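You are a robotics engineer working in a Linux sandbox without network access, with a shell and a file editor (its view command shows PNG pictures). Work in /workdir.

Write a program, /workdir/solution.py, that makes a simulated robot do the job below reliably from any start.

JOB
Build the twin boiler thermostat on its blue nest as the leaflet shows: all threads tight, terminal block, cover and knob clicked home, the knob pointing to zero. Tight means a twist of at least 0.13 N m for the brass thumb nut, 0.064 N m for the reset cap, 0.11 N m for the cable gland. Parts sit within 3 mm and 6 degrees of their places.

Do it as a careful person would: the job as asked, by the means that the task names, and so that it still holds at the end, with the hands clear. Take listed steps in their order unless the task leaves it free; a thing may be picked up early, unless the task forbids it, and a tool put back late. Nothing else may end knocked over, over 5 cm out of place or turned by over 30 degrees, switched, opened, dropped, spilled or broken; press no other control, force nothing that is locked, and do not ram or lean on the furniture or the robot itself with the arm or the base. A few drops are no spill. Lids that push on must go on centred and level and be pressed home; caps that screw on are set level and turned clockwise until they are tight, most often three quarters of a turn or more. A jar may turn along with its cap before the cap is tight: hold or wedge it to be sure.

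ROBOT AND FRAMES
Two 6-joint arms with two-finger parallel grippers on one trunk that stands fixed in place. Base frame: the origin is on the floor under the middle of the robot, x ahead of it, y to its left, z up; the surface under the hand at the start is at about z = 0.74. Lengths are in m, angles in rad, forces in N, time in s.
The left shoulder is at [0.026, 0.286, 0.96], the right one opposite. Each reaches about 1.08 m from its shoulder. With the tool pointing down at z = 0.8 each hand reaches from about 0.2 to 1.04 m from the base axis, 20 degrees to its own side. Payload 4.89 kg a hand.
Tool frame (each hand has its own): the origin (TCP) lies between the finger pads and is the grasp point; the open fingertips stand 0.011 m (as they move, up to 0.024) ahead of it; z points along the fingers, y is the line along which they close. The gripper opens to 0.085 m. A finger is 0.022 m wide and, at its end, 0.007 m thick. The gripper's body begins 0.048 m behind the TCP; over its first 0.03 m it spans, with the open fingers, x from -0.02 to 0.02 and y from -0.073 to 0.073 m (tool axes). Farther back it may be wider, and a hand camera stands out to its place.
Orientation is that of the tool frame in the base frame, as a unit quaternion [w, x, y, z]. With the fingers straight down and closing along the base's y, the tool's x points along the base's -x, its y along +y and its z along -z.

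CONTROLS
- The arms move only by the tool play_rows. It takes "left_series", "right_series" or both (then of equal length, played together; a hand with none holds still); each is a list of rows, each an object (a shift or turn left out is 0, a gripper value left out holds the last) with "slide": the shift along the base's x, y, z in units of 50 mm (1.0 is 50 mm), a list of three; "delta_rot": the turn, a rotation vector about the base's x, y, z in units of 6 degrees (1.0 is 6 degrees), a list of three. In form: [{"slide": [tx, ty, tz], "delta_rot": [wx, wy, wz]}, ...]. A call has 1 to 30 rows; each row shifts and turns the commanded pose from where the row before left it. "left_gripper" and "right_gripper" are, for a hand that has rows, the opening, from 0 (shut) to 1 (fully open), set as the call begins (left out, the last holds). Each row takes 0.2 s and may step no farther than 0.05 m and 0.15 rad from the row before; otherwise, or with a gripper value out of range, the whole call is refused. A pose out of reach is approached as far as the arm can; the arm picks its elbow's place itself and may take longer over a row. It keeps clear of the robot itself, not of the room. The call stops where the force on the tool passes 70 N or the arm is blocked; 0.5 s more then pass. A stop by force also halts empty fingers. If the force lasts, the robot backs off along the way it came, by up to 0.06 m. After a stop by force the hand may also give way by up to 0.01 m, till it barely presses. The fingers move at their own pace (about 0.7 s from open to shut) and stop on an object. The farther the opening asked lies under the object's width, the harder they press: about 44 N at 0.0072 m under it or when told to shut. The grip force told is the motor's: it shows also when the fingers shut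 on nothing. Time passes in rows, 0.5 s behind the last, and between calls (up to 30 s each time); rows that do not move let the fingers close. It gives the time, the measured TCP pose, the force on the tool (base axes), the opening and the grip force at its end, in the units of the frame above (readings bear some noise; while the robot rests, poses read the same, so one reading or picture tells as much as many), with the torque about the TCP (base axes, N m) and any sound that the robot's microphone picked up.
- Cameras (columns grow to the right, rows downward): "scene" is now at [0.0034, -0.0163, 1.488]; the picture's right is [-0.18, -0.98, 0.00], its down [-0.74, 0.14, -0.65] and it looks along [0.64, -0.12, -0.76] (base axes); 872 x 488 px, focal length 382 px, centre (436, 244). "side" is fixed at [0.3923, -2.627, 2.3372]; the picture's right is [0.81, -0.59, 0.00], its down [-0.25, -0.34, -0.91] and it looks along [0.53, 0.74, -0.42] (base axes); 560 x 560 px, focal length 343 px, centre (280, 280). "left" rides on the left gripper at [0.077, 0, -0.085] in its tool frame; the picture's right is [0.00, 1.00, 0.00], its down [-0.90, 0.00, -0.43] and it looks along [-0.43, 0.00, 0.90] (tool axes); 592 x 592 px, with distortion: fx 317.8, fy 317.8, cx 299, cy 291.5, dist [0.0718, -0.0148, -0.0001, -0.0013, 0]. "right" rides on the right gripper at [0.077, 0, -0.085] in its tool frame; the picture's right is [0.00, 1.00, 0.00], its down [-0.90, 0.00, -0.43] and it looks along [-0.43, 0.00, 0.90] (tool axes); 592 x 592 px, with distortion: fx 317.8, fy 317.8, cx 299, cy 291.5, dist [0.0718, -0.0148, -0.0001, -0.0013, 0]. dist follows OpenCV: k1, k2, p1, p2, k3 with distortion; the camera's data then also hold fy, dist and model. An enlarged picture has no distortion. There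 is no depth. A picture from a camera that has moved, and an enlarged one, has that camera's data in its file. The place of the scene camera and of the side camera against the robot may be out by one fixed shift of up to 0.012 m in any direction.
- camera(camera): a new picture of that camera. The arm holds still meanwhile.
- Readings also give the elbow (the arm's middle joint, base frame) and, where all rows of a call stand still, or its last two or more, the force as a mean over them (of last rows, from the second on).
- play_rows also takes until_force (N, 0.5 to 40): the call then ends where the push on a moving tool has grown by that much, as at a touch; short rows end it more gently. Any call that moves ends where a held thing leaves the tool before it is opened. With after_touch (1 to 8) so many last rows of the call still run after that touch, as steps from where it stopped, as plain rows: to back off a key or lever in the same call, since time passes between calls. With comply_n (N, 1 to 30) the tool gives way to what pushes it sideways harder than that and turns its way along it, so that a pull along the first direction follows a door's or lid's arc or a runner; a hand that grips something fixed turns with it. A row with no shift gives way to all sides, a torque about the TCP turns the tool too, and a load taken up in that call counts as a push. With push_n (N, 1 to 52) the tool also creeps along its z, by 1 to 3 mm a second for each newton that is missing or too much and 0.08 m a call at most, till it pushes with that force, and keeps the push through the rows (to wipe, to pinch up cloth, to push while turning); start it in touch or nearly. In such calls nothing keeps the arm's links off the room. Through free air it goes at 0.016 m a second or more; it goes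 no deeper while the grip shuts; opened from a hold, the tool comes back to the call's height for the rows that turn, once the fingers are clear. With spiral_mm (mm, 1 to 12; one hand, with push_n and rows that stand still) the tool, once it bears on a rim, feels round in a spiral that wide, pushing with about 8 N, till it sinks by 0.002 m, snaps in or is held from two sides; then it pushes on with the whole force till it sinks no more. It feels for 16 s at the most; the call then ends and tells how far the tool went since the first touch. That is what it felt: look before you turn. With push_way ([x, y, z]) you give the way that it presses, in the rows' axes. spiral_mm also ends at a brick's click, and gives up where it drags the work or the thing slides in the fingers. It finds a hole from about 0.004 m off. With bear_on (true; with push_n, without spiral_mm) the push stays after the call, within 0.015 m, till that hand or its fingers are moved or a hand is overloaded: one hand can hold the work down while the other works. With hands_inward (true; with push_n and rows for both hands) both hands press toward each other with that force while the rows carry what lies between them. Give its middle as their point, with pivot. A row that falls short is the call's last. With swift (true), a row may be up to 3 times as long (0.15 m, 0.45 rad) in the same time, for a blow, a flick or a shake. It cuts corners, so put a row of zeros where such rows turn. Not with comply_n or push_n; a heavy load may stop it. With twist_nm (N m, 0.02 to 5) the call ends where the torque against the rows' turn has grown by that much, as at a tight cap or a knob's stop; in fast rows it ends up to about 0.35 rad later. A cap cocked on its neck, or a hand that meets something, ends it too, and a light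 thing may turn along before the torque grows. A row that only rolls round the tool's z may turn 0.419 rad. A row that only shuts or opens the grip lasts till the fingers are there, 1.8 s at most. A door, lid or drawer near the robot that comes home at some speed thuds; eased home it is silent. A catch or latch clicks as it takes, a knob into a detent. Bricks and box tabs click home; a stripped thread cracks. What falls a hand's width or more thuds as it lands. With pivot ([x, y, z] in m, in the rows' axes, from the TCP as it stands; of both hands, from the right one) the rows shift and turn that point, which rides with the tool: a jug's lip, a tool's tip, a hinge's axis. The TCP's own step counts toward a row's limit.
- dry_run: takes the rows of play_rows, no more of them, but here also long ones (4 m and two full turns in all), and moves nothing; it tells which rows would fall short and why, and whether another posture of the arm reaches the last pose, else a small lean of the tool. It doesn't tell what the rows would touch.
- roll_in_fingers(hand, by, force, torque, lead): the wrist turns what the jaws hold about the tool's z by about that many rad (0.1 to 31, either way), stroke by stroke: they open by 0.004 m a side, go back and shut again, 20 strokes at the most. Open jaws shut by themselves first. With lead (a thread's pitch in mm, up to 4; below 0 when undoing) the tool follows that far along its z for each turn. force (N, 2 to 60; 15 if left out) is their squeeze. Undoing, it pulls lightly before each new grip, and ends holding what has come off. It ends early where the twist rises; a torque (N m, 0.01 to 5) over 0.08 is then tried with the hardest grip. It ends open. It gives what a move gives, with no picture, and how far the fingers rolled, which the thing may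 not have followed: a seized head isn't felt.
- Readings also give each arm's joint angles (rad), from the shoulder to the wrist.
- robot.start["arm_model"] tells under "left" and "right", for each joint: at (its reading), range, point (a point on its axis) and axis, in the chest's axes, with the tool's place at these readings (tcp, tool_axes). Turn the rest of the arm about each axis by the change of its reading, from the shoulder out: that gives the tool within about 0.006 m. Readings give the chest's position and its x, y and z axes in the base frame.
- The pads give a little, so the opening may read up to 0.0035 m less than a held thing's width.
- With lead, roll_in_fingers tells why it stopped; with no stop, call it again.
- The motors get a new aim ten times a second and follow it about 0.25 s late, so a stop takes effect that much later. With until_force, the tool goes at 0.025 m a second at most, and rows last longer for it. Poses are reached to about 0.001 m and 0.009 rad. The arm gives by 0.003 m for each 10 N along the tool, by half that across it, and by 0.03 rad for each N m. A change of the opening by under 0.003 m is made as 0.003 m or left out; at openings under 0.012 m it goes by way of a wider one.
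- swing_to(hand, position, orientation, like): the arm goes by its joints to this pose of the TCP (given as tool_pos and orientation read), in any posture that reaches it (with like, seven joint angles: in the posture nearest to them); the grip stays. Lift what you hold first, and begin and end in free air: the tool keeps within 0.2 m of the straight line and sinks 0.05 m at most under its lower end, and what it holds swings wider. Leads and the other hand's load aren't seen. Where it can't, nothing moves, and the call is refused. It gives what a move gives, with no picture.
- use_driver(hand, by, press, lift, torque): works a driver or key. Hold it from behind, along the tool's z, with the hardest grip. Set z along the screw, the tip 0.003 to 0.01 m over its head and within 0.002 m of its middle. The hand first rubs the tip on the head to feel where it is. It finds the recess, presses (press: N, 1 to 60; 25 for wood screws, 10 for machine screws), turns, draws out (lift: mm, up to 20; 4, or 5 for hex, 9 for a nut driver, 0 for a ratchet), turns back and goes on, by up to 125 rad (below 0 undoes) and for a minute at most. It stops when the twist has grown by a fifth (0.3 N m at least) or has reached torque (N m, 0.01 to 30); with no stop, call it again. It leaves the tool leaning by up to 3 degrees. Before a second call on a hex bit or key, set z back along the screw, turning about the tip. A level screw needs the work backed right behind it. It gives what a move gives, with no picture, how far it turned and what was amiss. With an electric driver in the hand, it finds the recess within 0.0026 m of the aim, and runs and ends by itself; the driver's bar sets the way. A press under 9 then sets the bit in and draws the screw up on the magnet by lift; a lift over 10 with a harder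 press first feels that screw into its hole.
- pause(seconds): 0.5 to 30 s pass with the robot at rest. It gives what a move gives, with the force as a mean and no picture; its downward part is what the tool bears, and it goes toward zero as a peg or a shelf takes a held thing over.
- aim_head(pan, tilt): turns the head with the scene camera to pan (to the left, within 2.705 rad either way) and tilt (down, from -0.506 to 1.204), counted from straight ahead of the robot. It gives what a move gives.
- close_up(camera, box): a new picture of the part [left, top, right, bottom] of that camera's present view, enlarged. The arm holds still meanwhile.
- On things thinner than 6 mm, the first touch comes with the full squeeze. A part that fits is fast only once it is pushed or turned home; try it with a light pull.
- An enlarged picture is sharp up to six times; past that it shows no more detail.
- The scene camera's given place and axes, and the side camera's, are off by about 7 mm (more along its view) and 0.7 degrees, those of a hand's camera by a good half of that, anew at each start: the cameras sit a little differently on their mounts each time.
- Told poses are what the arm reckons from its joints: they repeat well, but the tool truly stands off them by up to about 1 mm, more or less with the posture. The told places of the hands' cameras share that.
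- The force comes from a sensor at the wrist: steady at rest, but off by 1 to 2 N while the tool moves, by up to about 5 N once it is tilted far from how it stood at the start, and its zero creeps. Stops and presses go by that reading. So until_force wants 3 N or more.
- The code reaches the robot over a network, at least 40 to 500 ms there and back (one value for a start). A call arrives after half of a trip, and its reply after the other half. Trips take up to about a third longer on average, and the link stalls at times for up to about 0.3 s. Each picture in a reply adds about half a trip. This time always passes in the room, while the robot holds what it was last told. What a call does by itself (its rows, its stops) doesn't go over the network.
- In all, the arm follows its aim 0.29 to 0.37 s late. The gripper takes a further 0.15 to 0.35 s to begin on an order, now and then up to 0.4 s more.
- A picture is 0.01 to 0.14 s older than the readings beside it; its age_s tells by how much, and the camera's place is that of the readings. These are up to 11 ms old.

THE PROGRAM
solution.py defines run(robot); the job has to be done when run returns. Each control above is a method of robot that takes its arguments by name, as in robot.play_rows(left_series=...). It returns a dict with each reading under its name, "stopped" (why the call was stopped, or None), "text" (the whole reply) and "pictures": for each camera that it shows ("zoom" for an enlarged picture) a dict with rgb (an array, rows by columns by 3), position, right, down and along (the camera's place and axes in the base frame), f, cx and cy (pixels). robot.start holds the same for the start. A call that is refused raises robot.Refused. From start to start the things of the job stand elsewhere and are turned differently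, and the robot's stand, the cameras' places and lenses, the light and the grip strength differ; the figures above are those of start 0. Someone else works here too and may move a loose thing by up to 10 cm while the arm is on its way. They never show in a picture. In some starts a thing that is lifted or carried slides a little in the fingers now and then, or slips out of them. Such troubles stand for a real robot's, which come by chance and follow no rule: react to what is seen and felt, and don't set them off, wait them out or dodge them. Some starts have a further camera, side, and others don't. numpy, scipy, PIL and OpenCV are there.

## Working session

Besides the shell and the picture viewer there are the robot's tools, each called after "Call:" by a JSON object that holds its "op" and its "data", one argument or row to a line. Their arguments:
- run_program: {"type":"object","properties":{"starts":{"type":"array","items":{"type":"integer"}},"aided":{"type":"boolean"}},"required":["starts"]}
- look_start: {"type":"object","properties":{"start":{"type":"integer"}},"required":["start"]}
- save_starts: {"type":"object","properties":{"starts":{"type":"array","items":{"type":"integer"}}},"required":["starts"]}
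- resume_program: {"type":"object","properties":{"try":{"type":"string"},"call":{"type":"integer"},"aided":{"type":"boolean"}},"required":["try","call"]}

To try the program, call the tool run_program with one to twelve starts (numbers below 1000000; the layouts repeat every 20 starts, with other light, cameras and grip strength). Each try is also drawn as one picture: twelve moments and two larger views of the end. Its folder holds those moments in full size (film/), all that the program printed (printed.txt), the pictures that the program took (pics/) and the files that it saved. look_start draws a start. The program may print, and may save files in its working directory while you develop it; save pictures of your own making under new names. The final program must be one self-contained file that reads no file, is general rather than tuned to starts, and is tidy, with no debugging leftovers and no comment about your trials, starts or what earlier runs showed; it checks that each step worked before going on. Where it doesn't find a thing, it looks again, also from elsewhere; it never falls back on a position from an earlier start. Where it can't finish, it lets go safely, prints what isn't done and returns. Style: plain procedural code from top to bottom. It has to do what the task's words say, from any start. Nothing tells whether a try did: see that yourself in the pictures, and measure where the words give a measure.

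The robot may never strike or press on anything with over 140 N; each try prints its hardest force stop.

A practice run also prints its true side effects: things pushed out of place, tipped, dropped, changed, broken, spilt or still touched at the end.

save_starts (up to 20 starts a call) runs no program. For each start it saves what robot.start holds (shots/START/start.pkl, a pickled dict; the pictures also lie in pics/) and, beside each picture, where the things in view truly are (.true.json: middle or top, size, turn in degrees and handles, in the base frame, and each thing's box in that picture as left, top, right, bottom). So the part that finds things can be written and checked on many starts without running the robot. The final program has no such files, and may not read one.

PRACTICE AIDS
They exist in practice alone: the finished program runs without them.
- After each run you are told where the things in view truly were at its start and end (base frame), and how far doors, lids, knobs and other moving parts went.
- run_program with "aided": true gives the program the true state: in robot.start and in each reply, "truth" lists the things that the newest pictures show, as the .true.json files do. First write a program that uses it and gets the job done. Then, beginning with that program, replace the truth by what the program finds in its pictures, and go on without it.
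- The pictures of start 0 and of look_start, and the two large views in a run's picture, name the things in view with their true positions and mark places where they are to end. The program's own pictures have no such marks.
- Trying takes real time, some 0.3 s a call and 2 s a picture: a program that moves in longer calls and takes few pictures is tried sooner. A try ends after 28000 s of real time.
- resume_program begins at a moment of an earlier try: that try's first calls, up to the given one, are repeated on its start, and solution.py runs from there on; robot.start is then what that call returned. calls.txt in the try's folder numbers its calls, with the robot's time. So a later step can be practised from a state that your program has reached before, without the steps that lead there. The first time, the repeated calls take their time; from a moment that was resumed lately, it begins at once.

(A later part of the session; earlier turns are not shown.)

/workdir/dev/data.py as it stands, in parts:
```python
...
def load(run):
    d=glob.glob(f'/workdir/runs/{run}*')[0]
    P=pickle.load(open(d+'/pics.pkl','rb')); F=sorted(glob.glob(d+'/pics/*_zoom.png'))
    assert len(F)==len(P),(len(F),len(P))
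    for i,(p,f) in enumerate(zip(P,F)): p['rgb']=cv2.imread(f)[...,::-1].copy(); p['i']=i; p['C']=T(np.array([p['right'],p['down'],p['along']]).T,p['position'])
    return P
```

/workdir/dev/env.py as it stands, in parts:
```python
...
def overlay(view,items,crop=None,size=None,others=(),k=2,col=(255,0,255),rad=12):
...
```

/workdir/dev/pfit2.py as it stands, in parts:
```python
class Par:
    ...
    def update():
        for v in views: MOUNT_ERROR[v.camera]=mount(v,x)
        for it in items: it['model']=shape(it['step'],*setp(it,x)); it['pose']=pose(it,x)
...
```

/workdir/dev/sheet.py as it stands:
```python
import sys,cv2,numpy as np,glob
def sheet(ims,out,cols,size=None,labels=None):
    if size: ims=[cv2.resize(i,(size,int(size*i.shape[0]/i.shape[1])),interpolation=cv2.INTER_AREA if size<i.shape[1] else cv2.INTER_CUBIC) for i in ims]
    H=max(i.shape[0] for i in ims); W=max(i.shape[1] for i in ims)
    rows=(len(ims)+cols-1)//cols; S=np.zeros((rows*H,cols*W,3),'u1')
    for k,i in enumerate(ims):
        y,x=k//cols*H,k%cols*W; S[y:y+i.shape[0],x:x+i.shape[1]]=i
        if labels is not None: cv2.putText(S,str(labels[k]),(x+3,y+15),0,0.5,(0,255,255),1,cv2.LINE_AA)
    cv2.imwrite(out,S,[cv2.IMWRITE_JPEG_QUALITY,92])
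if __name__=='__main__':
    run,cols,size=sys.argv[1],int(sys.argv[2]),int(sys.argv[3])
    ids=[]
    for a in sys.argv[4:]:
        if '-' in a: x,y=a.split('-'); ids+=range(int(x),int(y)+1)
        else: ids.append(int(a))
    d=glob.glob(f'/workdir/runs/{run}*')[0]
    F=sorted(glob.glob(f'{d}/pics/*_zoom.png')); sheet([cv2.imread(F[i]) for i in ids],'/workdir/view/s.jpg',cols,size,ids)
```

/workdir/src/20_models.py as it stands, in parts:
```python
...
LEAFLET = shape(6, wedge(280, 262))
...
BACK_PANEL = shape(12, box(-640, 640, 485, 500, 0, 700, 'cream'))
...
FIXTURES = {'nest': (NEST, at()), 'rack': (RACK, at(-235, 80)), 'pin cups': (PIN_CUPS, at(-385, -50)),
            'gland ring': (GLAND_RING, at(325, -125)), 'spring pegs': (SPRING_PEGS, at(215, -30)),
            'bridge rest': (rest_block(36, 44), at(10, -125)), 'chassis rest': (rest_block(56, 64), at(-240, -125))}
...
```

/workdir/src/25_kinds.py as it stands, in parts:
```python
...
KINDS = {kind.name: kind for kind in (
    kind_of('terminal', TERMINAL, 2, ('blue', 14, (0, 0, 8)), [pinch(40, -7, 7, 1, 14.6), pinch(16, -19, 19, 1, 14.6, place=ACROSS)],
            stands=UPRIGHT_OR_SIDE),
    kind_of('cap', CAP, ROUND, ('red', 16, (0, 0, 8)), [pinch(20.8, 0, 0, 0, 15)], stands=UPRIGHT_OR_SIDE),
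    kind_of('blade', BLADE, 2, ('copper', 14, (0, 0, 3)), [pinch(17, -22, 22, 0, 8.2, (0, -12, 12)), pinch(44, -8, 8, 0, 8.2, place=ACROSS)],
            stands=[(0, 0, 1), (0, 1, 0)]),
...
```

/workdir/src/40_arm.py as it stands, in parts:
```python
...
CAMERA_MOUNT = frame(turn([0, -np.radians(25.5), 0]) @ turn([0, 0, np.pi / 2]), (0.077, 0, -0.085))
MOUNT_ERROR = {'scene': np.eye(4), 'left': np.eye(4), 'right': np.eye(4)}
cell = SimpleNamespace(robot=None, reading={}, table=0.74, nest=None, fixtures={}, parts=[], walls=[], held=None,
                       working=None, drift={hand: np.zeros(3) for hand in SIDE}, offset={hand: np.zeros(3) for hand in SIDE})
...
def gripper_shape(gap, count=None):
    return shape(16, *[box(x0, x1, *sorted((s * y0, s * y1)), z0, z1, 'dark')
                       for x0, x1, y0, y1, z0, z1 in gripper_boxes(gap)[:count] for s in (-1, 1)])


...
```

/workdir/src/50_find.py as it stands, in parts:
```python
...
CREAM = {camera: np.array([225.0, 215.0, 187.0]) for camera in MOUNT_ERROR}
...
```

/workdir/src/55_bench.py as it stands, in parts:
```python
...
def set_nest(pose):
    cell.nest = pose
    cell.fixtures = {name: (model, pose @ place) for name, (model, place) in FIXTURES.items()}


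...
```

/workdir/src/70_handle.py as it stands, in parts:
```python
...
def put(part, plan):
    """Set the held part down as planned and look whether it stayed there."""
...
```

```bash
cd /workdir
cat runs/008_start23/log.txt runs/009_start23/log.txt | grep "plan \|short\|group\|there\|in hand\|fit " | cut -c1-150 | awk '/plan/{print ""} {print}' | sed 's/^ *//' | head -330
```

```text
[0 t0 r3] plan sensor at [31.93 -1.52 45.69] left w36 z68.2 8>0 way1.0 n1 to rack c8 1s
fit sensor v1 d[ 0.32 -1.19 -0.61] r[-1.73 -1.3   0.25] s0.75
fit sensor v2 d[ 0.64 -0.05 -0.67] r[-0.13 -0.85  0.04] s0.74
fit sensor in hand v1 d[-0.07 -0.69 -0.01] r[-0.25 -0.14 -0.  ] s0.66 at [-0.41 -0.05 53.13]
fit sensor in hand v1 d[-0.94 -0.11  0.74] r[ 0.03 -0.66  0.  ] s0.68 at [-1.35 -0.16 53.87]
fit sensor in hand v1 d[-0.15 -0.04 -0.02] r[-0.   -0.27  0.  ] s0.68 at [-1.51 -0.2  53.85]
group v1 d[-0.37 -0.14 -0.53] r[-0.01 -0.01  0.02] s0.84
fit sensor in hand v1 d[-0.19 -0.05  0.  ] r[ 0.01 -0.31  0.  ] s0.68 at [-1.54 -0.21 53.87]
group v2 d[-0.41 -0.18 -0.32] r[-0.02 -0.01  0.02] s0.81
short -0.13
fit sensor v1 d[-1.34 -0.16  0.5 ] r[-0.18  0.63  0.  ] s0.65
there True 1.8222464800102562

[22 t37 r84] plan sensor at [-187.35  -38.75   11.02] left w36 z68.0 3>1 way1.0 n2 to None c18 7s
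fit sensor v1 d[-0.13  0.42 -0.23] r[-0.88 -1.81 -1.41] s0.67
fit sensor v2 d[ 0.21 -0.22 -0.97] r[-0.02  0.03  0.13] s0.63
fit sensor in hand v1 d[0.47 0.02 0.05] r[-0.12 -0.13  0.44] s0.62 at [30.82  0.03 22.87]
fit sensor in hand v1 d[ 0.24  0.01 -0.22] r[ 0.01 -0.38 -0.02] s0.62 at [31.06  0.04 22.65]
fit sensor in hand v1 d[ 0.03 -0.23 -0.  ] r[ 0.19  0.01 -0.69] s0.62 at [31.09 -0.19 22.65]
fit sensor in hand v1 d[ 0.04  0.08 -0.09] r[-0.02  0.08  0.07] s0.63 at [31.1   0.11 22.56]
short -1.24
fit sensor v1 d[ 0.44 -0.34 -0.06] r[ 0.15 -0.1   0.42] s0.68
there True 1.356603013484984

[41 t72 r158] plan sensor at [-459.49  160.13    9.82] left w36 z70.7 62>15 way1.0 n1 to rack c12 1s
fit sensor v1 d[-0.19 -0.93  0.01] r[-0.85  0.12 -0.56] s0.70
fit sensor v2 d[-0.1   0.11  0.17] r[-0.15  0.01 -0.03] s0.62
fit sensor in hand v1 d[ 0.21 -0.14  0.01] r[-0.3   0.07  0.08] s0.62 at [14.4   0.05 53.34]
fit sensor in hand v1 d[ 0.05  0.04 -0.02] r[-0.05  0.08  0.01] s0.63 at [14.45  0.09 53.32]
fit sensor in hand v1 d[ 1.28 -0.53 -0.73] r[ 0.64  2.09 -0.19] s0.54 at [15.73 -0.44 52.59]
group v1 d[-0.36 -0.06 -0.33] r[-0.01 -0.01  0.14] s0.76
fit sensor in hand v1 d[ 0.58 -0.06 -0.3 ] r[ 0.09  0.82 -0.03] s0.57 at [15.03  0.03 53.02]
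group v2 d[-0.29 -0.17 -0.51] r[-0.01 -0.03  0.15] s0.75
short 0.51
fit sensor v1 d[-0.69 -0.11 -0.23] r[-0.67  0.08  0.  ] s0.72
there True 0.9511590391092329

[62 t108 r236] plan chassis at [-234.99 -125.05   42.71] left w42 z6.5 0>0 way1.0 n1 to nest c6 1s
fit chassis v1 d[-0.41  0.07  0.82] r[-0.1  -0.2  -0.04] s0.73
fit chassis v2 d[-0.04  0.    0.1 ] r[ 0.03 -0.03  0.  ] s0.70
fit chassis in hand v1 d[-0.01  0.44  0.06] r[0.05 0.02 0.08] s0.64 at [-11.98  -0.02  -5.17]
fit chassis in hand v1 d[-0.02  0.01  0.2 ] r[ 0.01  0.   -0.01] s0.64 at [-12.    -0.01  -4.97]
fit chassis in hand v1 d[-0.13  0.04  0.28] r[-0.02  0.09  0.  ] s0.69 at [-12.13   0.03  -4.68]
group v1 d[-0.35 -0.01  0.59] r[-0.01  0.01 -0.03] s0.44
fit chassis in hand v1 d[-0.13  0.03  0.23] r[-0.03  0.08 -0.02] s0.63 at [-12.13   0.02  -4.74]
group v2 d[-0.48 -0.05  0.35] r[-0.01  0.01  0.01] s0.70
short -0.56
fit chassis v1 d[ 0.17 -0.09  0.38] r[ 0.07 -0.22  0.02] s0.74
there True 0.4788845379297421

[83 t137 r306] plan sensor at [-270.    80.    43.5] left w36 z68.2 0>0 way1.0 n1 to nest c8 1s
fit sensor v1 d[-1.7  -0.1   0.01] r[-0.33  0.95  0.  ] s0.68
fit sensor v2 d[ 0.38 -0.09  0.  ] r[-0.08 -0.54  0.  ] s0.66
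fit sensor in hand v1 d[-0.23 -0.07  0.  ] r[ 0.13 -0.1   0.  ] s0.62 at [-0.28 -0.21 52.99]
fit sensor in hand v1 d[-1.28 -0.14  0.87] r[ 0.14 -1.09 -0.  ] s0.64 at [-1.55 -0.35 53.86]
fit sensor in hand v1 d[-0.25 -0.12  0.43] r[ 0.09 -0.02  0.  ] s0.68 at [-1.8  -0.46 54.29]
group v1 d[-0.21 -0.11 -0.38] r[0.03 0.1  0.02] s0.76
fit sensor in hand v1 d[-0.33 -0.15  0.44] r[ 0.11 -0.13  0.  ] s0.67 at [-1.89 -0.5  54.3 ]
group v2 d[-0.23 -0.05 -0.21] r[0.05 0.15 0.01] s0.76
short 0.2
fit sensor v1 d[ 0.19  0.08 -0.22] r[ 0.06 -0.24 -0.  ] s0.76
there True 0.9022081411508446

[104 t171 r378] plan sensor at [-200.    80.    43.5] left w36 z68.2 0>0 way1.0 n1 to nest c8 1s
fit sensor v1 d[-2.06  0.03 -0.08] r[-0.56  1.34  0.  ] s0.67
fit sensor v2 d[0.49 0.3  0.47] r[ 0.45 -0.81 -0.  ] s0.64
fit sensor in hand v1 d[ 0.   -0.35  0.05] r[ 0.1  -0.09 -0.  ] s0.58 at [ 0.16 -0.21 53.4 ]
fit sensor in hand v1 d[-1.63 -0.1   1.24] r[-0.04 -1.31 -0.01] s0.61 at [-1.48 -0.31 54.63]
fit sensor in hand v1 d[-0.95  0.46  0.94] r[-0.93 -0.54 -0.02] s0.69 at [-2.43  0.15 55.58]
group v1 d[-0.32 -0.19  0.15] r[-0.    0.19 -0.14] s0.80
fit sensor in hand v1 d[-0.95 -0.29  0.95] r[ 0.38 -0.52  0.01] s0.67 at [-2.43 -0.6  55.59]
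group v2 d[-0.36 -0.25 -0.12] r[-0.01  0.24 -0.15] s0.78
short -1.34
fit sensor v1 d[ 0.23 -0.29  0.54] r[-0.42 -0.3  -0.  ] s0.76
there True 1.2230815422574348

[125 t206 r461] plan deck at [ 27.83 -85.71  15.22] left w48 z8.7 30>30 way1.0 n2 to None c15 7s
fit deck v1 d[-0.79  0.03  0.56] r[-0.01 -0.02 -0.01] s0.87
fit deck v2 d[ 0.24 -0.07 -0.32] r[-0.03 -0.05 -0.01] s0.85
fit deck in hand v1 d[ 0.17  0.05 -0.04] r[ 0.14 -0.12  0.04] s0.85 at [9.65 0.03 7.74]
fit deck in hand v1 d[ 0.12  0.   -0.2 ] r[0.05 0.02 0.02] s0.84 at [9.77 0.03 7.54]
fit deck in hand v1 d[-0.05 -0.03  0.04] r[ 0.04 -0.01  0.01] s0.83 at [ 9.72 -0.    7.58]
fit deck in hand v1 d[ 0.   -0.03 -0.01] r[0.04 0.   0.02] s0.84 at [9.77 0.   7.53]
short 0.27
fit deck v1 d[-0.56 -0.05  0.11] r[ 0.   -0.03 -0.09] s0.86
there True 0.9719168015335677

[144 t238 r531] plan deck at [-100.   -130.81   15.9 ] right w48 z2.0 0>0 way1.0 n1 to nest c7 0s
fit deck v1 d[0.3  0.08 0.06] r[ 0.   -0.01 -0.06] s0.86
fit deck v2 d[ 0.06  0.02 -0.34] r[ 0.   -0.02 -0.  ] s0.85
fit deck in hand v1 d[0.23 0.03 0.08] r[ 0.01 -0.07  0.01] s0.82 at [ 0.81 -0.15  8.02]
fit deck in hand v1 d[-0.11  0.02  0.19] r[-0.02 -0.15  0.01] s0.82 at [ 0.7  -0.13  8.21]
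fit deck in hand v1 d[-0.03  0.01  0.01] r[-0.03  0.02  0.  ] s0.80 at [ 0.67 -0.12  8.22]
group v1 d[ 0.59 -0.37 -0.88] r[-0.    0.09 -0.02] s0.68
fit deck in hand v1 d[-0.    0.01 -0.01] r[-0.02 -0.01  0.02] s0.80 at [ 0.7  -0.12  8.19]
group v2 d[ 0.61 -0.38 -0.84] r[ 0.    0.08 -0.03] s0.64
short 1.35
fit deck v1 d[ 0.41  0.09 -0.03] r[ 0.07 -0.16 -0.03] s0.75
there True 1.4733950057753926

[166 t274 r634] plan deck at [-122.75  144.99   15.39] left w48 z2.0 0>0 way1.0 n1 to nest c7 0s
fit deck v1 d[-0.39 -0.2   0.46] r[ 0.01 -0.    0.07] s0.85
fit deck v2 d[ 0.04  0.08 -0.51] r[ 0.03 -0.01  0.03] s0.82
fit deck in hand v1 d[-0.21 -0.63 -0.08] r[ 0.01 -0.24 -0.25] s0.77 at [-9.85 -0.05  7.7 ]
fit deck in hand v1 d[ 0.13  0.01 -0.19] r[-0.09 -0.04 -0.02] s0.77 at [-9.72 -0.04  7.51]
fit deck in hand v1 d[-0.06  0.01  0.05] r[0.02 0.06 0.05] s0.78 at [-9.78 -0.03  7.56]
group v1 d[0.45 0.69 0.89] r[ 0.01 -0.05 -0.01] s0.64
fit deck in hand v1 d[-0.01  0.01  0.  ] r[0.04 0.05 0.04] s0.77 at [-9.73 -0.02  7.51]
group v2 d[0.24 0.57 0.34] r[-0.    0.03 -0.02] s0.63
short -0.01
fit deck v1 d[0.24 0.59 0.28] r[-0.07 -0.07 -0.34] s0.75
there True 0.5389129387000393

[188 t314 r574] plan pin at [-394.07   12.86   10.42] left w12 z16.3 0>0 way1.0 n1 to nest c9 1s
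fit pin v1 d[-0.59 -0.29 -0.02] r[ 0. -0. -0.] s0.84
fit pin v2 d[ 0.25  0.04 -0.73] r[ 0.  0. -0.] s0.79
fit pin in hand v1 d[-0.27 -0.11 -0.03] r[-0.12  0.11  0.  ] s0.52 at [ 0.72  0.16 30.77]
fit pin in hand v1 d[-0.2  -0.01  0.36] r[-0.38  1.37 -0.  ] s0.55 at [ 0.52  0.15 31.13]
fit pin in hand v1 d[ 0.01  0.02 -0.06] r[-0.15 -0.59  0.01] s0.59 at [ 0.52  0.18 31.08]
group v1 d[0.13 0.53 0.08] r[-0.01  0.08  0.1 ] s0.68
fit pin in hand v1 d[ 0.05  0.02 -0.15] r[-0.05 -0.73  0.01] s0.59 at [ 0.57  0.17 30.99]
group v2 d[ 0.12  0.5  -0.07] r[-0.03  0.12  0.11] s0.67
short -0.04
fit pin v1 d[-0.64 -0.42  0.01] r[ 0.7 -0.2 -0. ] s0.84
there True 0.6114665340004379

[209 t344 r643] plan pin at [-204.86  163.15   10.26] left w12 z16.3 1>0 way1.0 n1 to nest c9 0s
fit pin v1 d[-0.65  0.19  0.08] r[ 0. -0. -0.] s0.84
fit pin v2 d[ 0.17 -0.12 -0.58] r[0. 0. 0.] s0.77
fit pin in hand v1 d[-0.02 -0.08  0.  ] r[0.02 0.06 0.  ] s0.53 at [ 0.01  0.17 30.03]
fit pin in hand v1 d[-0.3  -0.03  0.51] r[0.03 0.78 0.  ] s0.54 at [-0.29  0.14 30.54]
fit pin in hand v1 d[-0.26 -0.05  0.39] r[ 0.14  0.08 -0.  ] s0.60 at [-0.56  0.09 30.93]
group v1 d[0.03 1.05 0.91] r[0.   0.03 0.02] s0.74
fit pin in hand v1 d[-0.16 -0.02  0.22] r[ 0.08 -0.13 -0.  ] s0.60 at [-0.45  0.12 30.76]
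group v2 d[0.06 0.98 0.96] r[0.01 0.05 0.04] s0.74
short -0.41
fit pin v1 d[-0.06  0.28 -0.08] r[ 0.33 -0.25 -0.  ] s0.86
there True 0.6348898511881049

[230 t374 r718] plan blade at [-374.51 -161.39    4.02] right w17 z2.7 1>0 way1.0 n1 to nest c7 1s
fit blade v1 d[ 0.14 -0.15 -0.25] r[ 0.   -0.   -0.16] s0.86
fit blade v2 d[ 0.02  0.17 -0.34] r[ 0.01 -0.   -0.01] s0.82
fit blade in hand v1 d[-0.11  0.31  0.02] r[0.05 0.17 0.1 ] s0.76 at [ 0.05 -0.09 22.45]
fit blade in hand v1 d[-1.47  0.1   2.25] r[-0.01 -1.42  0.07] s0.79 at [-1.42  0.   24.7 ]
fit blade in hand v1 d[-0.22  0.1   0.6 ] r[ 0.17 -0.59 -0.08] s0.76 at [-1.64  0.1  25.3 ]
group v1 d[0.34 0.84 0.13] r[-0.02  0.01  0.24] s0.60
fit blade in hand v1 d[-0.27  0.09  0.66] r[ 0.08 -0.68 -0.06] s0.77 at [-1.69  0.09 25.36]
group v2 d[ 0.55  0.83 -0.17] r[-0.03 -0.04 -0.01] s0.63
short 0.76
fit blade v1 d[-0.19 -0.57 -0.48] r[ 0.41 -0.3   0.18] s0.90
there True 0.43150641873298673

[252 t414 r799] plan blade at [-301.78  210.36    4.13] left w17 z2.7 1>0 way1.0 n1 to nest c7 0s
fit blade v1 d[-0.42 -0.17 -0.22] r[-0.   -0.   -0.28] s0.85
fit blade v2 d[-0.1  -0.    0.57] r[-0.   -0.01  0.11] s0.81
fit blade in hand v1 d[-0.16 -0.21 -0.03] r[ 0.02 -0.    0.69] s0.74 at [ 0.2  -0.29 22.52]
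fit blade in hand v1 d[-0.86  0.04  1.31] r[-0.03 -1.12 -0.15] s0.74 at [-0.67 -0.25 23.83]
fit blade in hand v1 d[ 0.37 -0.12 -0.37] r[0.22 0.39 0.09] s0.75 at [-0.3  -0.37 23.46]
group v1 d[ 0.2   0.89 -0.16] r[0.01 0.08 0.04] s0.69
fit blade in hand v1 d[ 0.35 -0.15 -0.26] r[ 0.17 -0.    0.12] s0.74 at [-0.32 -0.4  23.57]
group v2 d[0.14 0.87 0.23] r[ 0.01 -0.    0.06] s0.69
short 0.08
fit blade v1 d[ 0.05  0.05 -0.24] r[-0.13 -0.21  0.53] s0.89
there True 0.5793119123797562

[274 t453 r890] plan spring at [ -9.25 191.28   6.99] right w10 z8.8 2>0 way1.0 n1 to nest c9 1s
fit spring v1 d[-1.   -0.44 -0.17] r[ 0.  0. -0.] s0.81
fit spring v2 d[ 0.01 -0.03  0.12] r[ 0.01 -0.   -0.  ] s0.74
fit spring in hand v1 d[-0.34  0.08 -0.03] r[-0.07  0.01 -0.  ] s0.56 at [ 0.15 -0.23 26.13]
fit spring in hand v1 d[-1.59  0.26  2.  ] r[-0.45 -1.06  0.  ] s0.62 at [-1.45  0.03 28.13]
fit spring in hand v1 d[-0.39  0.29  1.06] r[-0.07 -3.75  0.04] s0.63 at [-1.84  0.32 29.19]
group v1 d[0.11 0.72 0.05] r[-0.02 -0.05 -0.39] s0.65
fit spring in hand v1 d[-2.9   0.45  3.01] r[-0.3  -2.46  0.02] s0.60 at [-4.34  0.48 31.14]
group v2 d[0.06 0.67 0.1 ] r[-0.06 -0.09 -0.43] s0.64
short -2.0
fit spring v1 d[-0.71 -0.8   0.15] r[ 0.49 -0.15  0.  ] s0.89
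there True 2.0185356320928065

[296 t490 r975] plan spring at [186.38 -70.26   6.78] right w10 z8.8 1>0 way1.0 n1 to nest c9 0s
fit spring v1 d[-0.03 -0.28 -0.22] r[0. 0. 0.] s0.86
fit spring v2 d[ 0.35  0.08 -0.93] r[ 0.  0. -0.] s0.79
fit spring in hand v1 d[-0.21 -0.28 -0.01] r[-0.02  0.   -0.  ] s0.54 at [-0.05 -0.28 26.47]
fit spring in hand v1 d[-0.93  0.15  1.17] r[-0.23 -1.44  0.  ] s0.56 at [-0.98 -0.13 27.64]
fit spring in hand v1 d[-0.47  0.56  1.24] r[-0.12 -3.42  0.02] s0.63 at [-1.45  0.43 28.88]
group v1 d[0.1  0.16 0.2 ] r[-0.06 -0.05 -0.06] s0.65
fit spring in hand v1 d[-1.44  0.68  1.58] r[-0.25 -7.61  0.04] s0.63 at [-2.42  0.55 29.22]
group v2 d[0.03 0.07 0.45] r[-0.13 -0.08 -0.08] s0.66
short -1.53
fit spring v1 d[ 0.13 -0.1   0.17] r[ 0.19  0.21 -0.  ] s0.90
there True 1.6907392039134674

[317 t520 r1056] plan terminal at [221.69  45.3    7.89] right w40 z6.6 0>0 way1.0 n1 to nest c7 1s
fit terminal v1 d[-0.49 -0.98  0.3 ] r[-0.01  0.   -0.02] s0.91
fit terminal v2 d[ 0.04 -0.33  0.93] r[-0.   -0.    0.03] s0.85
fit terminal in hand v1 d[-0.34 -0.44  0.01] r[0.04 0.05 0.11] s0.78 at [-0.3  -0.16 21.19]
fit terminal in hand v1 d[-0.43  0.04  0.56] r[ 0.03  0.29 -0.01] s0.79 at [-0.73 -0.11 21.75]
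fit terminal in hand v1 d[-0.28  0.02  0.38] r[ 0.03  0.08 -0.04] s0.83 at [-1.02 -0.09 22.13]
group v1 d[ 0.3  -0.04 -0.64] r[-0.01  0.05  0.16] s0.63
fit terminal in hand v1 d[ 0.03 -0.02 -0.01] r[ 0.11 -0.01 -0.03] s0.81 at [-0.71 -0.14 21.75]
group v2 d[ 0.35 -0.19 -0.41] r[0.   0.08 0.11] s0.57
short 2.63
fit terminal v1 d[0.17 0.64 1.98] r[-0.43  0.45  0.4 ] s0.87
there True 0.6812427043207894

[339 t554 r1155] plan bridge at [ 259.81 -103.36   26.27] right w31 z1.8 1>0 way1.0 n1 to nest c7 2s
fit bridge v1 d[-0.69 -0.12 -0.47] r[ 0.75 -1.38 -0.12] s0.77
fit bridge v2 d[0.06 0.   0.14] r[ 0.12  0.05 -0.01] s0.77
fit bridge in hand v1 d[ 0.08  0.14 -0.03] r[-0.14  0.05  0.05] s0.73 at [ 0.32 -0.1   6.61]
fit bridge in hand v1 d[ 0.03 -0.   -0.14] r[-0.11  0.01 -0.04] s0.74 at [ 0.35 -0.1   6.46]
fit bridge in hand v1 d[ 0.07  0.03 -0.23] r[-0.11  0.17 -0.02] s0.79 at [ 0.42 -0.08  6.23]
group v1 d[-0.1   0.65  0.75] r[-0.07 -0.02 -0.06] s0.54
fit bridge in hand v1 d[ 0.08  0.01 -0.22] r[-0.06  0.15 -0.02] s0.78 at [ 0.43 -0.09  6.24]
group v2 d[0.03 0.79 1.01] r[-0.08 -0.05 -0.05] s0.55
short -0.42
fit bridge v1 d[ 0.14 -0.03 -0.45] r[ 0.02  0.11 -0.09] s0.82
there True 1.6311751705113575

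[360 t588 r1250] plan nut at [ 390.9  -172.02    4.75] right w20 z3.7 1>0 way1.0 n1 to nest c8 0s
fit nut v1 d[ 0.34  0.23 -0.28] r[-0.  0. -0.] s0.74
fit nut v2 d[ 0.07  0.04 -0.13] r[ 0. -0. -0.] s0.72
fit nut in hand v1 d[-0.37 -0.07 -0.04] r[-0.06 -0.02 -0.  ] s0.70 at [-0.39 -0.05 23.18]
fit nut in hand v1 d[-0.65  0.09  0.75] r[-0.09 -0.46 -0.  ] s0.70 at [-1.04  0.04 23.93]
fit nut in hand v1 d[-0.28  0.05  0.39] r[ 0.02 -0.54  0.  ] s0.72 at [-1.32  0.09 24.32]
group v1 d[ 0.29 -0.04  0.27] r[-0.02 -0.04 -0.11] s0.77
fit nut in hand v1 d[-0.17  0.05  0.24] r[ 0.02 -0.27  0.  ] s0.75 at [-1.21  0.09 24.17]
group v2 d[ 0.26 -0.12  0.25] r[-0.03 -0.05 -0.1 ] s0.76
short 4.8
fit nut v1 d[ 0.33  0.26 -0.39] r[-0.01 -0.91  0.01] s0.77
there True 2.4045827454979998

[382 t685 r1575] plan nut at [133.82 146.57   5.5 ] right w20 z3.7 1>0 way1.0 n1 to nest c7 0s
fit nut v1 d[-0.25 -0.32 -0.65] r[-0.  0.  0.] s0.78
fit nut v2 d[ 0.04  0.06 -0.04] r[-0.01  0.   -0.  ] s0.77
fit nut in hand v1 d[0.04 0.19 0.04] r[ 0.03  0.02 -0.  ] s0.75 at [ 0.73 -0.16 23.12]
fit nut in hand v1 d[-1.03  0.16  1.28] r[-0.04  2.76  0.  ] s0.82 at [-0.3 -0.  24.4]
fit nut in hand v1 d[-0.22  0.03  0.26] r[ 0.    0.03 -0.  ] s0.79 at [-0.51  0.03 24.65]
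group v1 d[-0.08 -0.71  0.63] r[0.08 0.05 0.19] s0.65
fit nut in hand v1 d[-0.37  0.04  0.45] r[-0.03 -0.26  0.  ] s0.83 at [-0.67  0.04 24.85]
group v2 d[-0.12 -0.74  0.49] r[0.12 0.09 0.21] s0.64
short 5.38
fit nut v1 d[-0.67 -0.74 -0.84] r[ 0.5  -0.02  0.  ] s0.79
there True 2.963486780909534

[404 t781 r1908] plan cover at [268.05 145.38  29.25] right w71 z35.6 45>45 way1.0 n3 to None c21 15s
fit cover v1 d[-0.27 -0.23 -0.52] r[-0.02 -0.   -0.17] s0.86
fit cover v2 d[-0.02  0.02  0.06] r[-0.01 -0.01  0.01] s0.85
fit cover in hand v1 d[0.06 0.82 0.04] r[-0.07  0.17  0.12] s0.53 at [-16.59  -3.23  30.34]
fit cover in hand v1 d[-0.01  0.02  0.12] r[-0.1   0.07 -0.08] s0.52 at [-16.6   -3.2   30.46]
fit cover in hand v1 d[-2.23  0.26 -0.62] r[ 0.36  1.04 -0.04] s0.41 at [-18.83  -2.94  29.84]
fit cover in hand v1 d[-0.46  0.17  1.27] r[ 0.59  0.48 -0.01] s0.40 at [-17.07  -3.03  31.73]
short -0.02
fit cover v1 d[ 0.54  0.77 -0.51] r[0.01 0.01 0.94] s0.69
there True 2.0031009394120716

[423 t825 r2017] plan cover at [279.11 130.59  87.47] right w58 z63.1 45>45 way1.0 n2 to None c13 14s
fit cover v1 d[-0.25  0.61 -0.11] r[-0.06 -0.01  0.19] s0.50
fit cover v2 d[-0.03 -0.   -0.  ] r[-0.1  -0.    0.01] s0.46
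fit cover in hand v1 d[ 0.39 -0.23 -0.33] r[-0.1   0.25 -0.02] s0.35 at [19.32  0.01 35.58]
fit cover in hand v1 d[-0.02 -0.05 -0.18] r[-0.   -0.07  0.02] s0.37 at [19.3  -0.03 35.39]
fit cover in hand v1 d[-0.17 -0.21 -0.17] r[ 0.05 -0.35  0.2 ] s0.38 at [19.13 -0.25 35.22]
fit cover in hand v1 d[-0.16 -0.15 -0.18] r[-0.   -0.36  0.17] s0.39 at [19.14 -0.18 35.21]
short -0.11
fit cover v1 d[-0.13 -0.03 -0.5 ] r[-0.16 -0.15 -0.12] s0.53
there True 1.0243532697104494

[442 t869 r2115] plan cover at [380.19  40.19  37.93] right w58 z51.0 0>0 way1.0 n1 to nest c6 0s
fit cover v1 d[-0.24  0.27  0.85] r[-0.03 -0.03  0.07] s0.73
fit cover v2 d[ 0.03  0.14 -0.19] r[-0.05 -0.05  0.01] s0.72
fit cover in hand v1 d[-0.06 -0.09  0.04] r[ 0.07 -0.32 -0.02] s0.46 at [ 0.81 -0.14 32.13]
fit cover in hand v1 d[-0.01 -0.04  0.01] r[ 0.08 -0.03  0.01] s0.46 at [ 0.81 -0.18 32.14]
fit cover in hand v1 d[ 0.13  0.17 -0.3 ] r[-0.28  0.35  0.08] s0.42 at [ 0.94 -0.01 31.85]
group v1 d[-0.26 -0.76  0.68] r[ 0.06 -0.   -0.15] s0.54
fit cover in hand v1 d[-0.01 -0.04 -0.1 ] r[ 0.04 -0.05  0.03] s0.44 at [ 0.79 -0.22 32.05]
group v2 d[-0.26 -0.76  0.68] r[ 0.06 -0.   -0.15] s0.54
short 0.29
fit cover v1 d[ 0.29 -0.39  0.82] r[-0.36  0.11  0.05] s0.72
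there True 1.1263981415049955

[464 t909 r2244] plan gland at [380.87 -80.15  11.17] right w23 z12.2 61>30 way1.0 n2 to gland ring c15 3s
fit gland v1 d[-0.06 -0.28  0.22] r[-0.48 -0.1   0.01] s0.74
fit gland v2 d[-0.12  1.08  0.98] r[0.32 0.07 0.04] s0.75
fit gland in hand v1 d[-0.12 -0.36  0.07] r[-0.12 -0.15  0.07] s0.68 at [-3.86 -0.15 23.76]
fit gland in hand v1 d[-0.52  0.05  0.76] r[-0.04  0.24  0.02] s0.71 at [-4.38 -0.1  24.52]
fit gland in hand v1 d[-0.13 -0.02  0.16] r[ 0.02 -0.02 -0.01] s0.72 at [-4.51 -0.12 24.68]
group v1 d[-0.1   0.98 -0.35] r[-0.   -0.   -0.08] s0.61
fit gland in hand v1 d[-0.16 -0.04  0.2 ] r[ 0.05 -0.04 -0.03] s0.70 at [-4.54 -0.14 24.72]
group v2 d[-0.16  1.24 -0.02] r[-0.01  0.   -0.07] s0.59
short 0.71
fit gland v1 d[-0.13 -0.47 -0.97] r[ 0.39 -0.21 -0.  ] s0.66
there True 0.7792482510980739

[485 t944 r2319] plan gland at [ 325.   -125.     19.25] right w23 z11.3 0>0 way1.0 n1 to nest c6 0s
fit gland v1 d[ 0.04 -0.05 -0.55] r[-0.08  0.4   0.  ] s0.65
fit gland v2 d[-0.05  0.01  0.28] r[ 0.05  0.02 -0.  ] s0.66
fit gland in hand v1 d[ 0.   -0.89  0.06] r[-0.08 -0.   -0.  ] s0.75 at [ 0.21 -0.14 20.78]
fit gland in hand v1 d[-0.49  0.05  0.79] r[-0.    0.55 -0.01] s0.75 at [-0.28 -0.08 21.57]
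fit gland in hand v1 d[-0.04  0.02  0.03] r[-0.03 -0.04  0.  ] s0.81 at [-0.32 -0.07 21.6 ]
group v1 d[-0.38 -0.25  0.63] r[0.01 0.06 0.15] s0.64
fit gland in hand v1 d[ 0.02  0.   -0.02] r[ 0.04  0.04 -0.  ] s0.83 at [-0.26 -0.08 21.55]
group v2 d[-0.57 -0.32  1.56] r[0.02 0.12 0.08] s0.62
short 4.38
fit gland v1 d[ 0.22  0.51 -0.83] r[ 0.96 -0.19  0.  ] s0.66
there True 2.0002026996441216

[507 t1041 r2690] plan cap at [-43.34  84.96   8.11] right w21 z5.8 15>15 way1.0 n2 to None c14 4s
fit cap v1 d[ 0.28 -0.02 -0.83] r[-0. -0. -0.] s0.86
fit cap v2 d[ 0.14 -0.06  0.36] r[-0.01 -0.   -0.  ] s0.81
fit cap in hand v1 d[-0.23  0.33 -0.01] r[-0.32  0.14  0.08] s0.71 at [ 0.12 -0.23 22.05]
fit cap in hand v1 d[ 0.02  0.01 -0.09] r[-0.08  1.45  0.01] s0.74 at [ 0.14 -0.22 21.96]
fit cap in hand v1 d[-0.33  0.08  0.39] r[-0.04 -0.17  0.01] s0.76 at [-0.19 -0.14 22.36]
fit cap in hand v1 d[-0.05 -0.02  0.08] r[-0.24 -0.18  0.07] s0.72 at [ 0.09 -0.23 22.04]
short -0.04
fit cap v1 d[ 0.63  0.11 -0.18] r[0. 0. 0.] s0.86
there True 1.176141433124519

[527 t1081 r2759] plan cap at [369.34  30.95   7.48] right w21 z5.0 0>0 way1.0 n1 to nest c6 1s
fit cap v1 d[-0.08 -0.1  -0.49] r[-0. -0.  0.] s0.83
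fit cap v2 d[-0.01 -0.1   0.18] r[-0. -0.  0.] s0.77
fit cap in hand v1 d[0.17 0.04 0.05] r[-0.06  0.12 -0.  ] s0.69 at [ 0.01 -0.21 21.3 ]
fit cap in hand v1 d[-0.88  0.26  1.2 ] r[-0.08  1.19 -0.  ] s0.75 at [-0.88  0.05 22.5 ]
fit cap in hand v1 d[-0.18 -0.02  0.18] r[-0.18  0.33  0.  ] s0.77 at [-1.06  0.03 22.67]
group v1 d[-0.34  0.25 -0.25] r[-0.04  0.15 -0.23] s0.57
fit cap in hand v1 d[-0.06 -0.05  0.05] r[-0.25  0.43  0.  ] s0.75 at [-0.94  0.01 22.54]
group v2 d[-0.19  0.26 -0.09] r[-0.06  0.23 -0.25] s0.56
short 3.09
fit cap v1 d[ 0.98  0.81 -1.24] r[0.29 0.03 0.  ] s0.76
there True 0.24704061323400944

[549 t1176 r3115] plan bezel at [ 239.85 -106.57    3.6 ] right w44 z1.7 1>0 way1.0 n1 to nest c8 0s
```

```bash
cd /workdir; grep -n "^def run" runs/007_start20/solution.py; awk '/^def (survey|run|keep|shoot)/{p=1} p' runs/007_start20/solution.py | tail -60 | cut -c1-220; cat dev/detect.py dev/cal.py; cat runs/007_start20/printed.txt | head -40; tail -3 runs/007_start20/calls.txt; cat dev/pfit2.py
```

```text
2:def run(robot):
def run(robot):
    t0=time.time(); cell.robot=robot; cell.reading=dict(robot.start); start=os.getcwd().split('start')[-1]
    views=[]; truth={}
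    real=robot.close_up
    def keep(v,tag):
        v.tag=tag; v.gap=finger_gap(v.camera) if v.camera in SIDE else 0; views.append(v)
    global order
    base=order
    def order(name,**a):
        r=base(name,**a); tr=r.get('truth') or []
        for t in (tr['things'] if isinstance(tr,dict) else tr):
            if 'centre' in t: truth[t['name'],tuple(t['centre'])]=t
            else: truth[t['name'],0]=t
        if r.get('stopped'): print('STOP',r['stopped'])
        return r
    v=make_view(robot.start['pictures']['scene'],'scene'); keep(v,'start')
    sc,N=find_nest(v); cell.nest=N; yaw=np.arctan2(N[1,0],N[0,0])
    cell.fixtures={k:(m,N@p) for k,(m,p) in FIXTURES.items()}
    cell.walls=[(shape(12,box(-640,640,485,500,0,700,'white')),N),(shape(12,box(-230,290,200,300,0,130,'white'),box(-230,290,250,400,0,300,'white')),N)]
    cell.working='right'
    u=pixels(v,apply(inverse(v.told)@N,np.array([.03,.2,.1])))
    keep(make_view(order('close_up',camera='scene',box=[float(x) for x in (u[0]-180,max(0,u[1]-110),u[0]+180,max(0,u[1]-110)+202)])['pictures']['zoom'],'scene'),'leaflet')
    S=[(x,20,0) for x in (-400,-150,100,350)]+[(x,-40,90) for x in (330,0,-350)]+[(x,20,180) for x in (-400,-150,100,350)]
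    def goal(h,x,y,a,d=.385,sl=32,z=0): return good_viewpoint(h,apply(N,np.array([x,y,z])*MM),d,yaw+np.radians(a),np.radians(sl))
    def able(h,G): return G is not None
    plan={h:[] for h in SIDE}
    for s in S:
        hs=[h for h in (('left','right') if s[0]<0 else ('right','left')) if able(h,goal(h,*s))]
        if hs: plan[hs[0]].append(s)
        else: print('unreachable',s)
    for h in SIDE:
        for a in (0,90,180):
            for s in [s for s in plan[h] if s[2]==a]:
                if not travel(h,goal(h,*s),85): print('no travel',h,s); continue
                for c in (158,434): keep(hand_picture(h,c,206,158),'survey')
            for x,y in ((0,0),(-236,78)):
                G=goal(h,x,y,a,.27,35,40)
                if able(h,G) and travel(h,G):
                    keep(picture_of(h,apply(N,np.array([[x+dx,y+dy,z] for dx in(-110,110) for dy in(-40,40) for z in(0,80)])*MM),.01),'near'); break
        for g in (30,):
            set_gap(h,g); keep(picture_of(h,apply(tool(h),np.array([[0,-g/2-12,20],[0,g/2+12,20],[11,0,-18],[-11,0,24]])*MM),.004),'fingers')
    for v in views: v.png=cv2.imencode('.jpg',v.rgb[...,::-1],[cv2.IMWRITE_JPEG_QUALITY,98,cv2.IMWRITE_JPEG_SAMPLING_FACTOR,cv2.IMWRITE_JPEG_SAMPLING_FACTOR_444])[1]; v.rgb=None; v.cache={}; v.blockers=[]
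    pickle.dump(dict(views=views,nest=N,truth=list(truth.values())),open(f'/workdir/keep/survey/{int(start)%20}.pkl','wb'))
    print(len(views),len(truth),'real',time.time()-t0,'sim',order('pause',seconds=.5)['t'])
exec(open('/workdir/dev/env.py').read())
DEBUG=bool(os.environ.get('D'))
NAMES={'block':'terminal'}
for L in map(int,sys.argv[1:]):
    t0=time.time(); d=survey(L); vs=d['vs']
    for h in SIDE: balance(h,[v for v in vs if v.camera==h])
    lf=find_leaflet(vs+d['views'][:1]); s=0; q=inverse(cell.nest)@lf; lf2,s2=lf,s; q2=inverse(cell.nest)@lf2
    print(L,'leaflet',q[:2,3]*1000,np.degrees(rotvec(q[:3,:3])[2]).round(1),round(s,2),round(time.time()-t0))
    known=list(cell.fixtures.values())+[(LEAFLET,lf2)]; found=[]; msg=[]
    for name,kind in list(KINDS.items())*2:
        t1=time.time(); n=COUNTS.get(name,1)
        T=[t for t in d['truth'] if NAMES.get(t['name'].split()[-1],t['name'].split()[-1])==name and 'centre' in t]
        for _ in range(n-sum(a==name for a,_ in found)):
            p=search(kind,vs,np.array([-.62,-.21]),np.array([.62,.4]),known)
            if p is None: msg.append(f'MISSING {name}'); break
            p,e,c=p.pose,p.edges,p.colours; err=min([np.linalg.norm(apply(p,kind.model.middle)-t['centre'])*1000 for t in T],default=-1) if len(T)==n else 0
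            known.append((kind.model,p)); found.append((name,p)); msg.append(f'{name} {e:.2f}/{c:.2f}'+(f' ERR{err:.0f}' if err>4 else ''))
        if time.time()-t1>4: msg.append(f'({time.time()-t1:.0f}s)')
    print(L,round(time.time()-t0),'s:','; '.join(msg),flush=True)
    pickle.dump((lf2,found),open(f'/workdir/keep/survey/found{L}.pkl','wb'))
    ims=[overlay(v,[(LEAFLET,lf)],None,190,rad=12) for v in sorted(vs,key=lambda v:-share_in_view(v,LEAFLET,lf))[:2]]
    for name,p in found:
        m=KINDS[name].model; V=views_of(m,p,vs); V=sorted(V,key=lambda v:-len(sampled_skin(v,m,p,known)[0])/len(m.skin)-share_in_view(v,m,p))[:1]
        ims+=[overlay(v,[(m,p)],1.15,190,rad=8) for v in V]
    sheet(ims,f'/workdir/view/found{L}.jpg',11)
exec(open('/workdir/dev/env.py').read())
for L in map(int,sys.argv[1:]):
    d=load_survey(L); out={}
    for h in SIDE:
        MOUNT_ERROR[h]=np.eye(4); set_nest(d['nest'])
        N,s=calibrate(h,[v for v in d['views'] if v.camera==h and v.tag in('survey','near')]); out[h]=(MOUNT_ERROR[h].copy(),N)
        print(L,h,N[:3,3]*1000,np.degrees(rotvec(N[:3,:3])),round(s,2),MOUNT_ERROR[h][:3,3]*1000)
    pickle.dump(out,open(f'/workdir/keep/survey/cal{L}.pkl','wb'))
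32 0 real 200.03438305854797 sim 93.2
55 91.9 s play_rows
56 92.0 s close_up
57 93.2 s pause
class Par:
    def __init__(s): s.v={}
    def __call__(s,n,d): return s.v.setdefault(n,float(d))
def edges_of(parts): return np.concatenate([stack_edges(q) for q in parts])
def pfit(items,views,reaches=(4,2,1,.6),cal=(),vs=(0.3e-3,0.3e-3,0.3e-3,1e-3,1e-3,1e-3),psd=2.0,verbose=True,others=()):
    """items: list of dict(fn,step,pose,spread,par). returns with item['pose'], item['model'] updated"""
    n=0; sp=[]
    for it in items:
        it.setdefault('par',Par()); it['fn'](it['par']); it['names']=list(it['par'].v); it['v0']=np.array(list(it['par'].v.values())); it['o']=n; n+=6+len(it['names'])
        sp+=list(it.get('spread',[.01]*3+[.1]*3))+[psd*1e-3]*len(it['names']); it['pose0']=it['pose']
    co={}
    for h in cal: co[h]=n; n+=6; sp+=[.005]*3+[.01]*3
    for v in views: v.o=n; n+=6; sp+=list(vs); v.cam0=getattr(v,'cam0',v.camera); v.camera=('v',id(v))
    M0={h:MOUNT_ERROR[h].copy() for h in('left','right')}
    sp=np.array(sp); x=np.zeros(n)
    def mount(v,x): return M0[v.cam0]@(twist(x[co[v.cam0]:co[v.cam0]+6]) if v.cam0 in co else np.eye(4))@twist(x[v.o:v.o+6])
    def setp(it,x): it['par'].v=dict(zip(it['names'],it['v0']+1000*x[it['o']+6:it['o']+6+len(it['names'])])); return it['fn'](it['par'])
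    def pose(it,x): return it['pose0']@twist(x[it['o']:it['o']+6])
    def update():
        for v in views: MOUNT_ERROR[v.camera]=mount(v,x)
        for it in items: it['model']=shape(it['step'],*setp(it,x)); it['pose']=pose(it,x)
    for reach in reaches:
        update(); Ms=[]
        for it in items:
            md=it['model']; dP=[]
            for k in range(len(it['names'])):
                y=x.copy(); y[it['o']+6+k]+=1e-5; e=edges_of(setp(it,y)); dP.append(e[md.index,0]*(1-md.share)+e[md.index,1]*md.share)
            setp(it,x)
            for v in views:
                if 'ids' in it and v.i not in it['ids']: continue
                if share_in_view(v,md,it['pose'])<.25: continue
                m=match_edges(v,md,it['pose'],reach*MM,[(o['model'],o['pose']) for o in items if o is not it]+list(others))
                if not m: continue
                loc=lambda y:inverse(v.told@mount(v,y))@pose(it,y)
                L=loc(x); base=across_edges(m,L); J=np.zeros((len(base),n))
                for k in list(range(it['o'],it['o']+6))+list(range(v.o,v.o+6))+(list(range(co[v.cam0],co[v.cam0]+6)) if v.cam0 in co else []):
                    y=x.copy(); y[k]+=1e-5; J[:,k]=across_edges(m,loc(y))-base
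                for k,q in enumerate(dP): J[:,it['o']+6+k]=np.sum(pixels(v,apply(L,q[m.chosen]))*m.normals,1)-base
                cols=np.flatnonzero(np.abs(J).sum(0)>0); m.cols=cols; Ms.append((m,base,J[:,cols]/1e-5/m.scale,it,v)); v.cache.clear()
        ch=np.zeros(n)
        for share in (1,.8,.65,.5,.5,.5):
            w=reach*MM/2.2*share; A=np.diag(1/sp**2); b=-(x+ch)/sp**2
            for m,base,J,it,v in Ms:
                pull,tr,_=assign(m,base+J@ch[m.cols]*m.scale,w); tr=tr*.25/max(w,1/m.scale,1e-4)**2; A[np.ix_(m.cols,m.cols)]+=J.T@(J*tr[:,None]); b[m.cols]+=J.T@(pull*tr)
            ch+=np.linalg.solve(A,b)
        x+=ch
    update(); sd=np.sqrt(np.diag(np.linalg.inv(A)))
    for it in items:
        sc=[(m.weights@assign(m,base+J@ch[m.cols]*m.scale,.3*MM)[2])/m.weights.sum() for m,base,J,i,v in Ms if i is it]
        if verbose: print(it.get('name'),'pos',it['pose'][:3,3]*1000,'ypr',Rotation.from_matrix(it['pose'][:3,:3]).as_euler('ZYX',degrees=True),'score %.2f'%np.mean(sc)); print('   ',' '.join(f"{k}={val:.2f}"+('?' if sd[it['o']+6+i]>3e-4 else '') for i,(k,val) in enumerate(it['par'].v.items())))
    for h in cal:
        MOUNT_ERROR[h]=M0[h]@twist(x[co[h]:co[h]+6]); print(h,np.r_[MOUNT_ERROR[h][:3,3],rotvec(MOUNT_ERROR[h][:3,:3])]*1000,'sd',sd[co[h]:co[h]+6]*1000)
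    for v in views: v.dx=x[v.o:v.o+6]; v.fitted=eye_pose(v); v.camera=v.cam0
    return items
```

```bash
cd /workdir; cat > dev/vw.py <<'E'
exec(open('/workdir/dev/env.py').read())
def model_of(n): return KINDS[n].model if n in KINDS else FIXTURES[n][0] if n in FIXTURES else {'leaflet':LEAFLET,'panel':BACK_PANEL}[n]
def loadvw(f):
    d=pickle.load(open(f,'rb')); MOUNT_ERROR.update(d['mount']); CREAM.update(d['cream']); set_nest(d['nest']); cell.table=d['nest'][2,3]
    def dec(x,gap=0):
        if isinstance(x,dict) and x.get('view'):
            v=SimpleNamespace(**x); v.rgb=cv2.imdecode(x['png'],1)[...,::-1].copy(); v.cache={}; v.whole=None; v.blockers=dec(x['blockers'],x['gap'])
            if np.allclose(v.told,CAMERA_MOUNT): v.told=CAMERA_MOUNT
            return v
        if isinstance(x,tuple) and x[0]=='model': return gripper_shape(round(gap),6) if x[1]=='gripper' else model_of(x[1])
        if isinstance(x,list): return [dec(y,gap) for y in x]
        return x
    out=SimpleNamespace(**{k:dec(v) for k,v in d.items()}); out.name=f.split('_')[-1][:-4]; out.n=int(os.path.basename(f)[:4]); out.f=f
    return out
def files(run,name='*'): return sorted(glob.glob(f'/workdir/runs/{run}*/vw/*_{name}.pkl'))
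E
cat > /tmp/a.py <<'E'
exec(open('/workdir/dev/vw.py').read())
ims=[]
for name,idx in (('sensor',(0,1,3,7)),('spring',(1,2,4,5)),('pin',(2,5)),('blade',(2,5))):
    F=files('008_start23',name)+files('009',name)
    for i in idx:
        d=loadvw(F[i]); ims.append(overlay(d.views[-1],[(KINDS[name].model,d.new)],1.2,480,rad=12))
sheet(ims,'/workdir/view/s.jpg',4)
E
python3 /tmp/a.py
```

```text
(no output)
```

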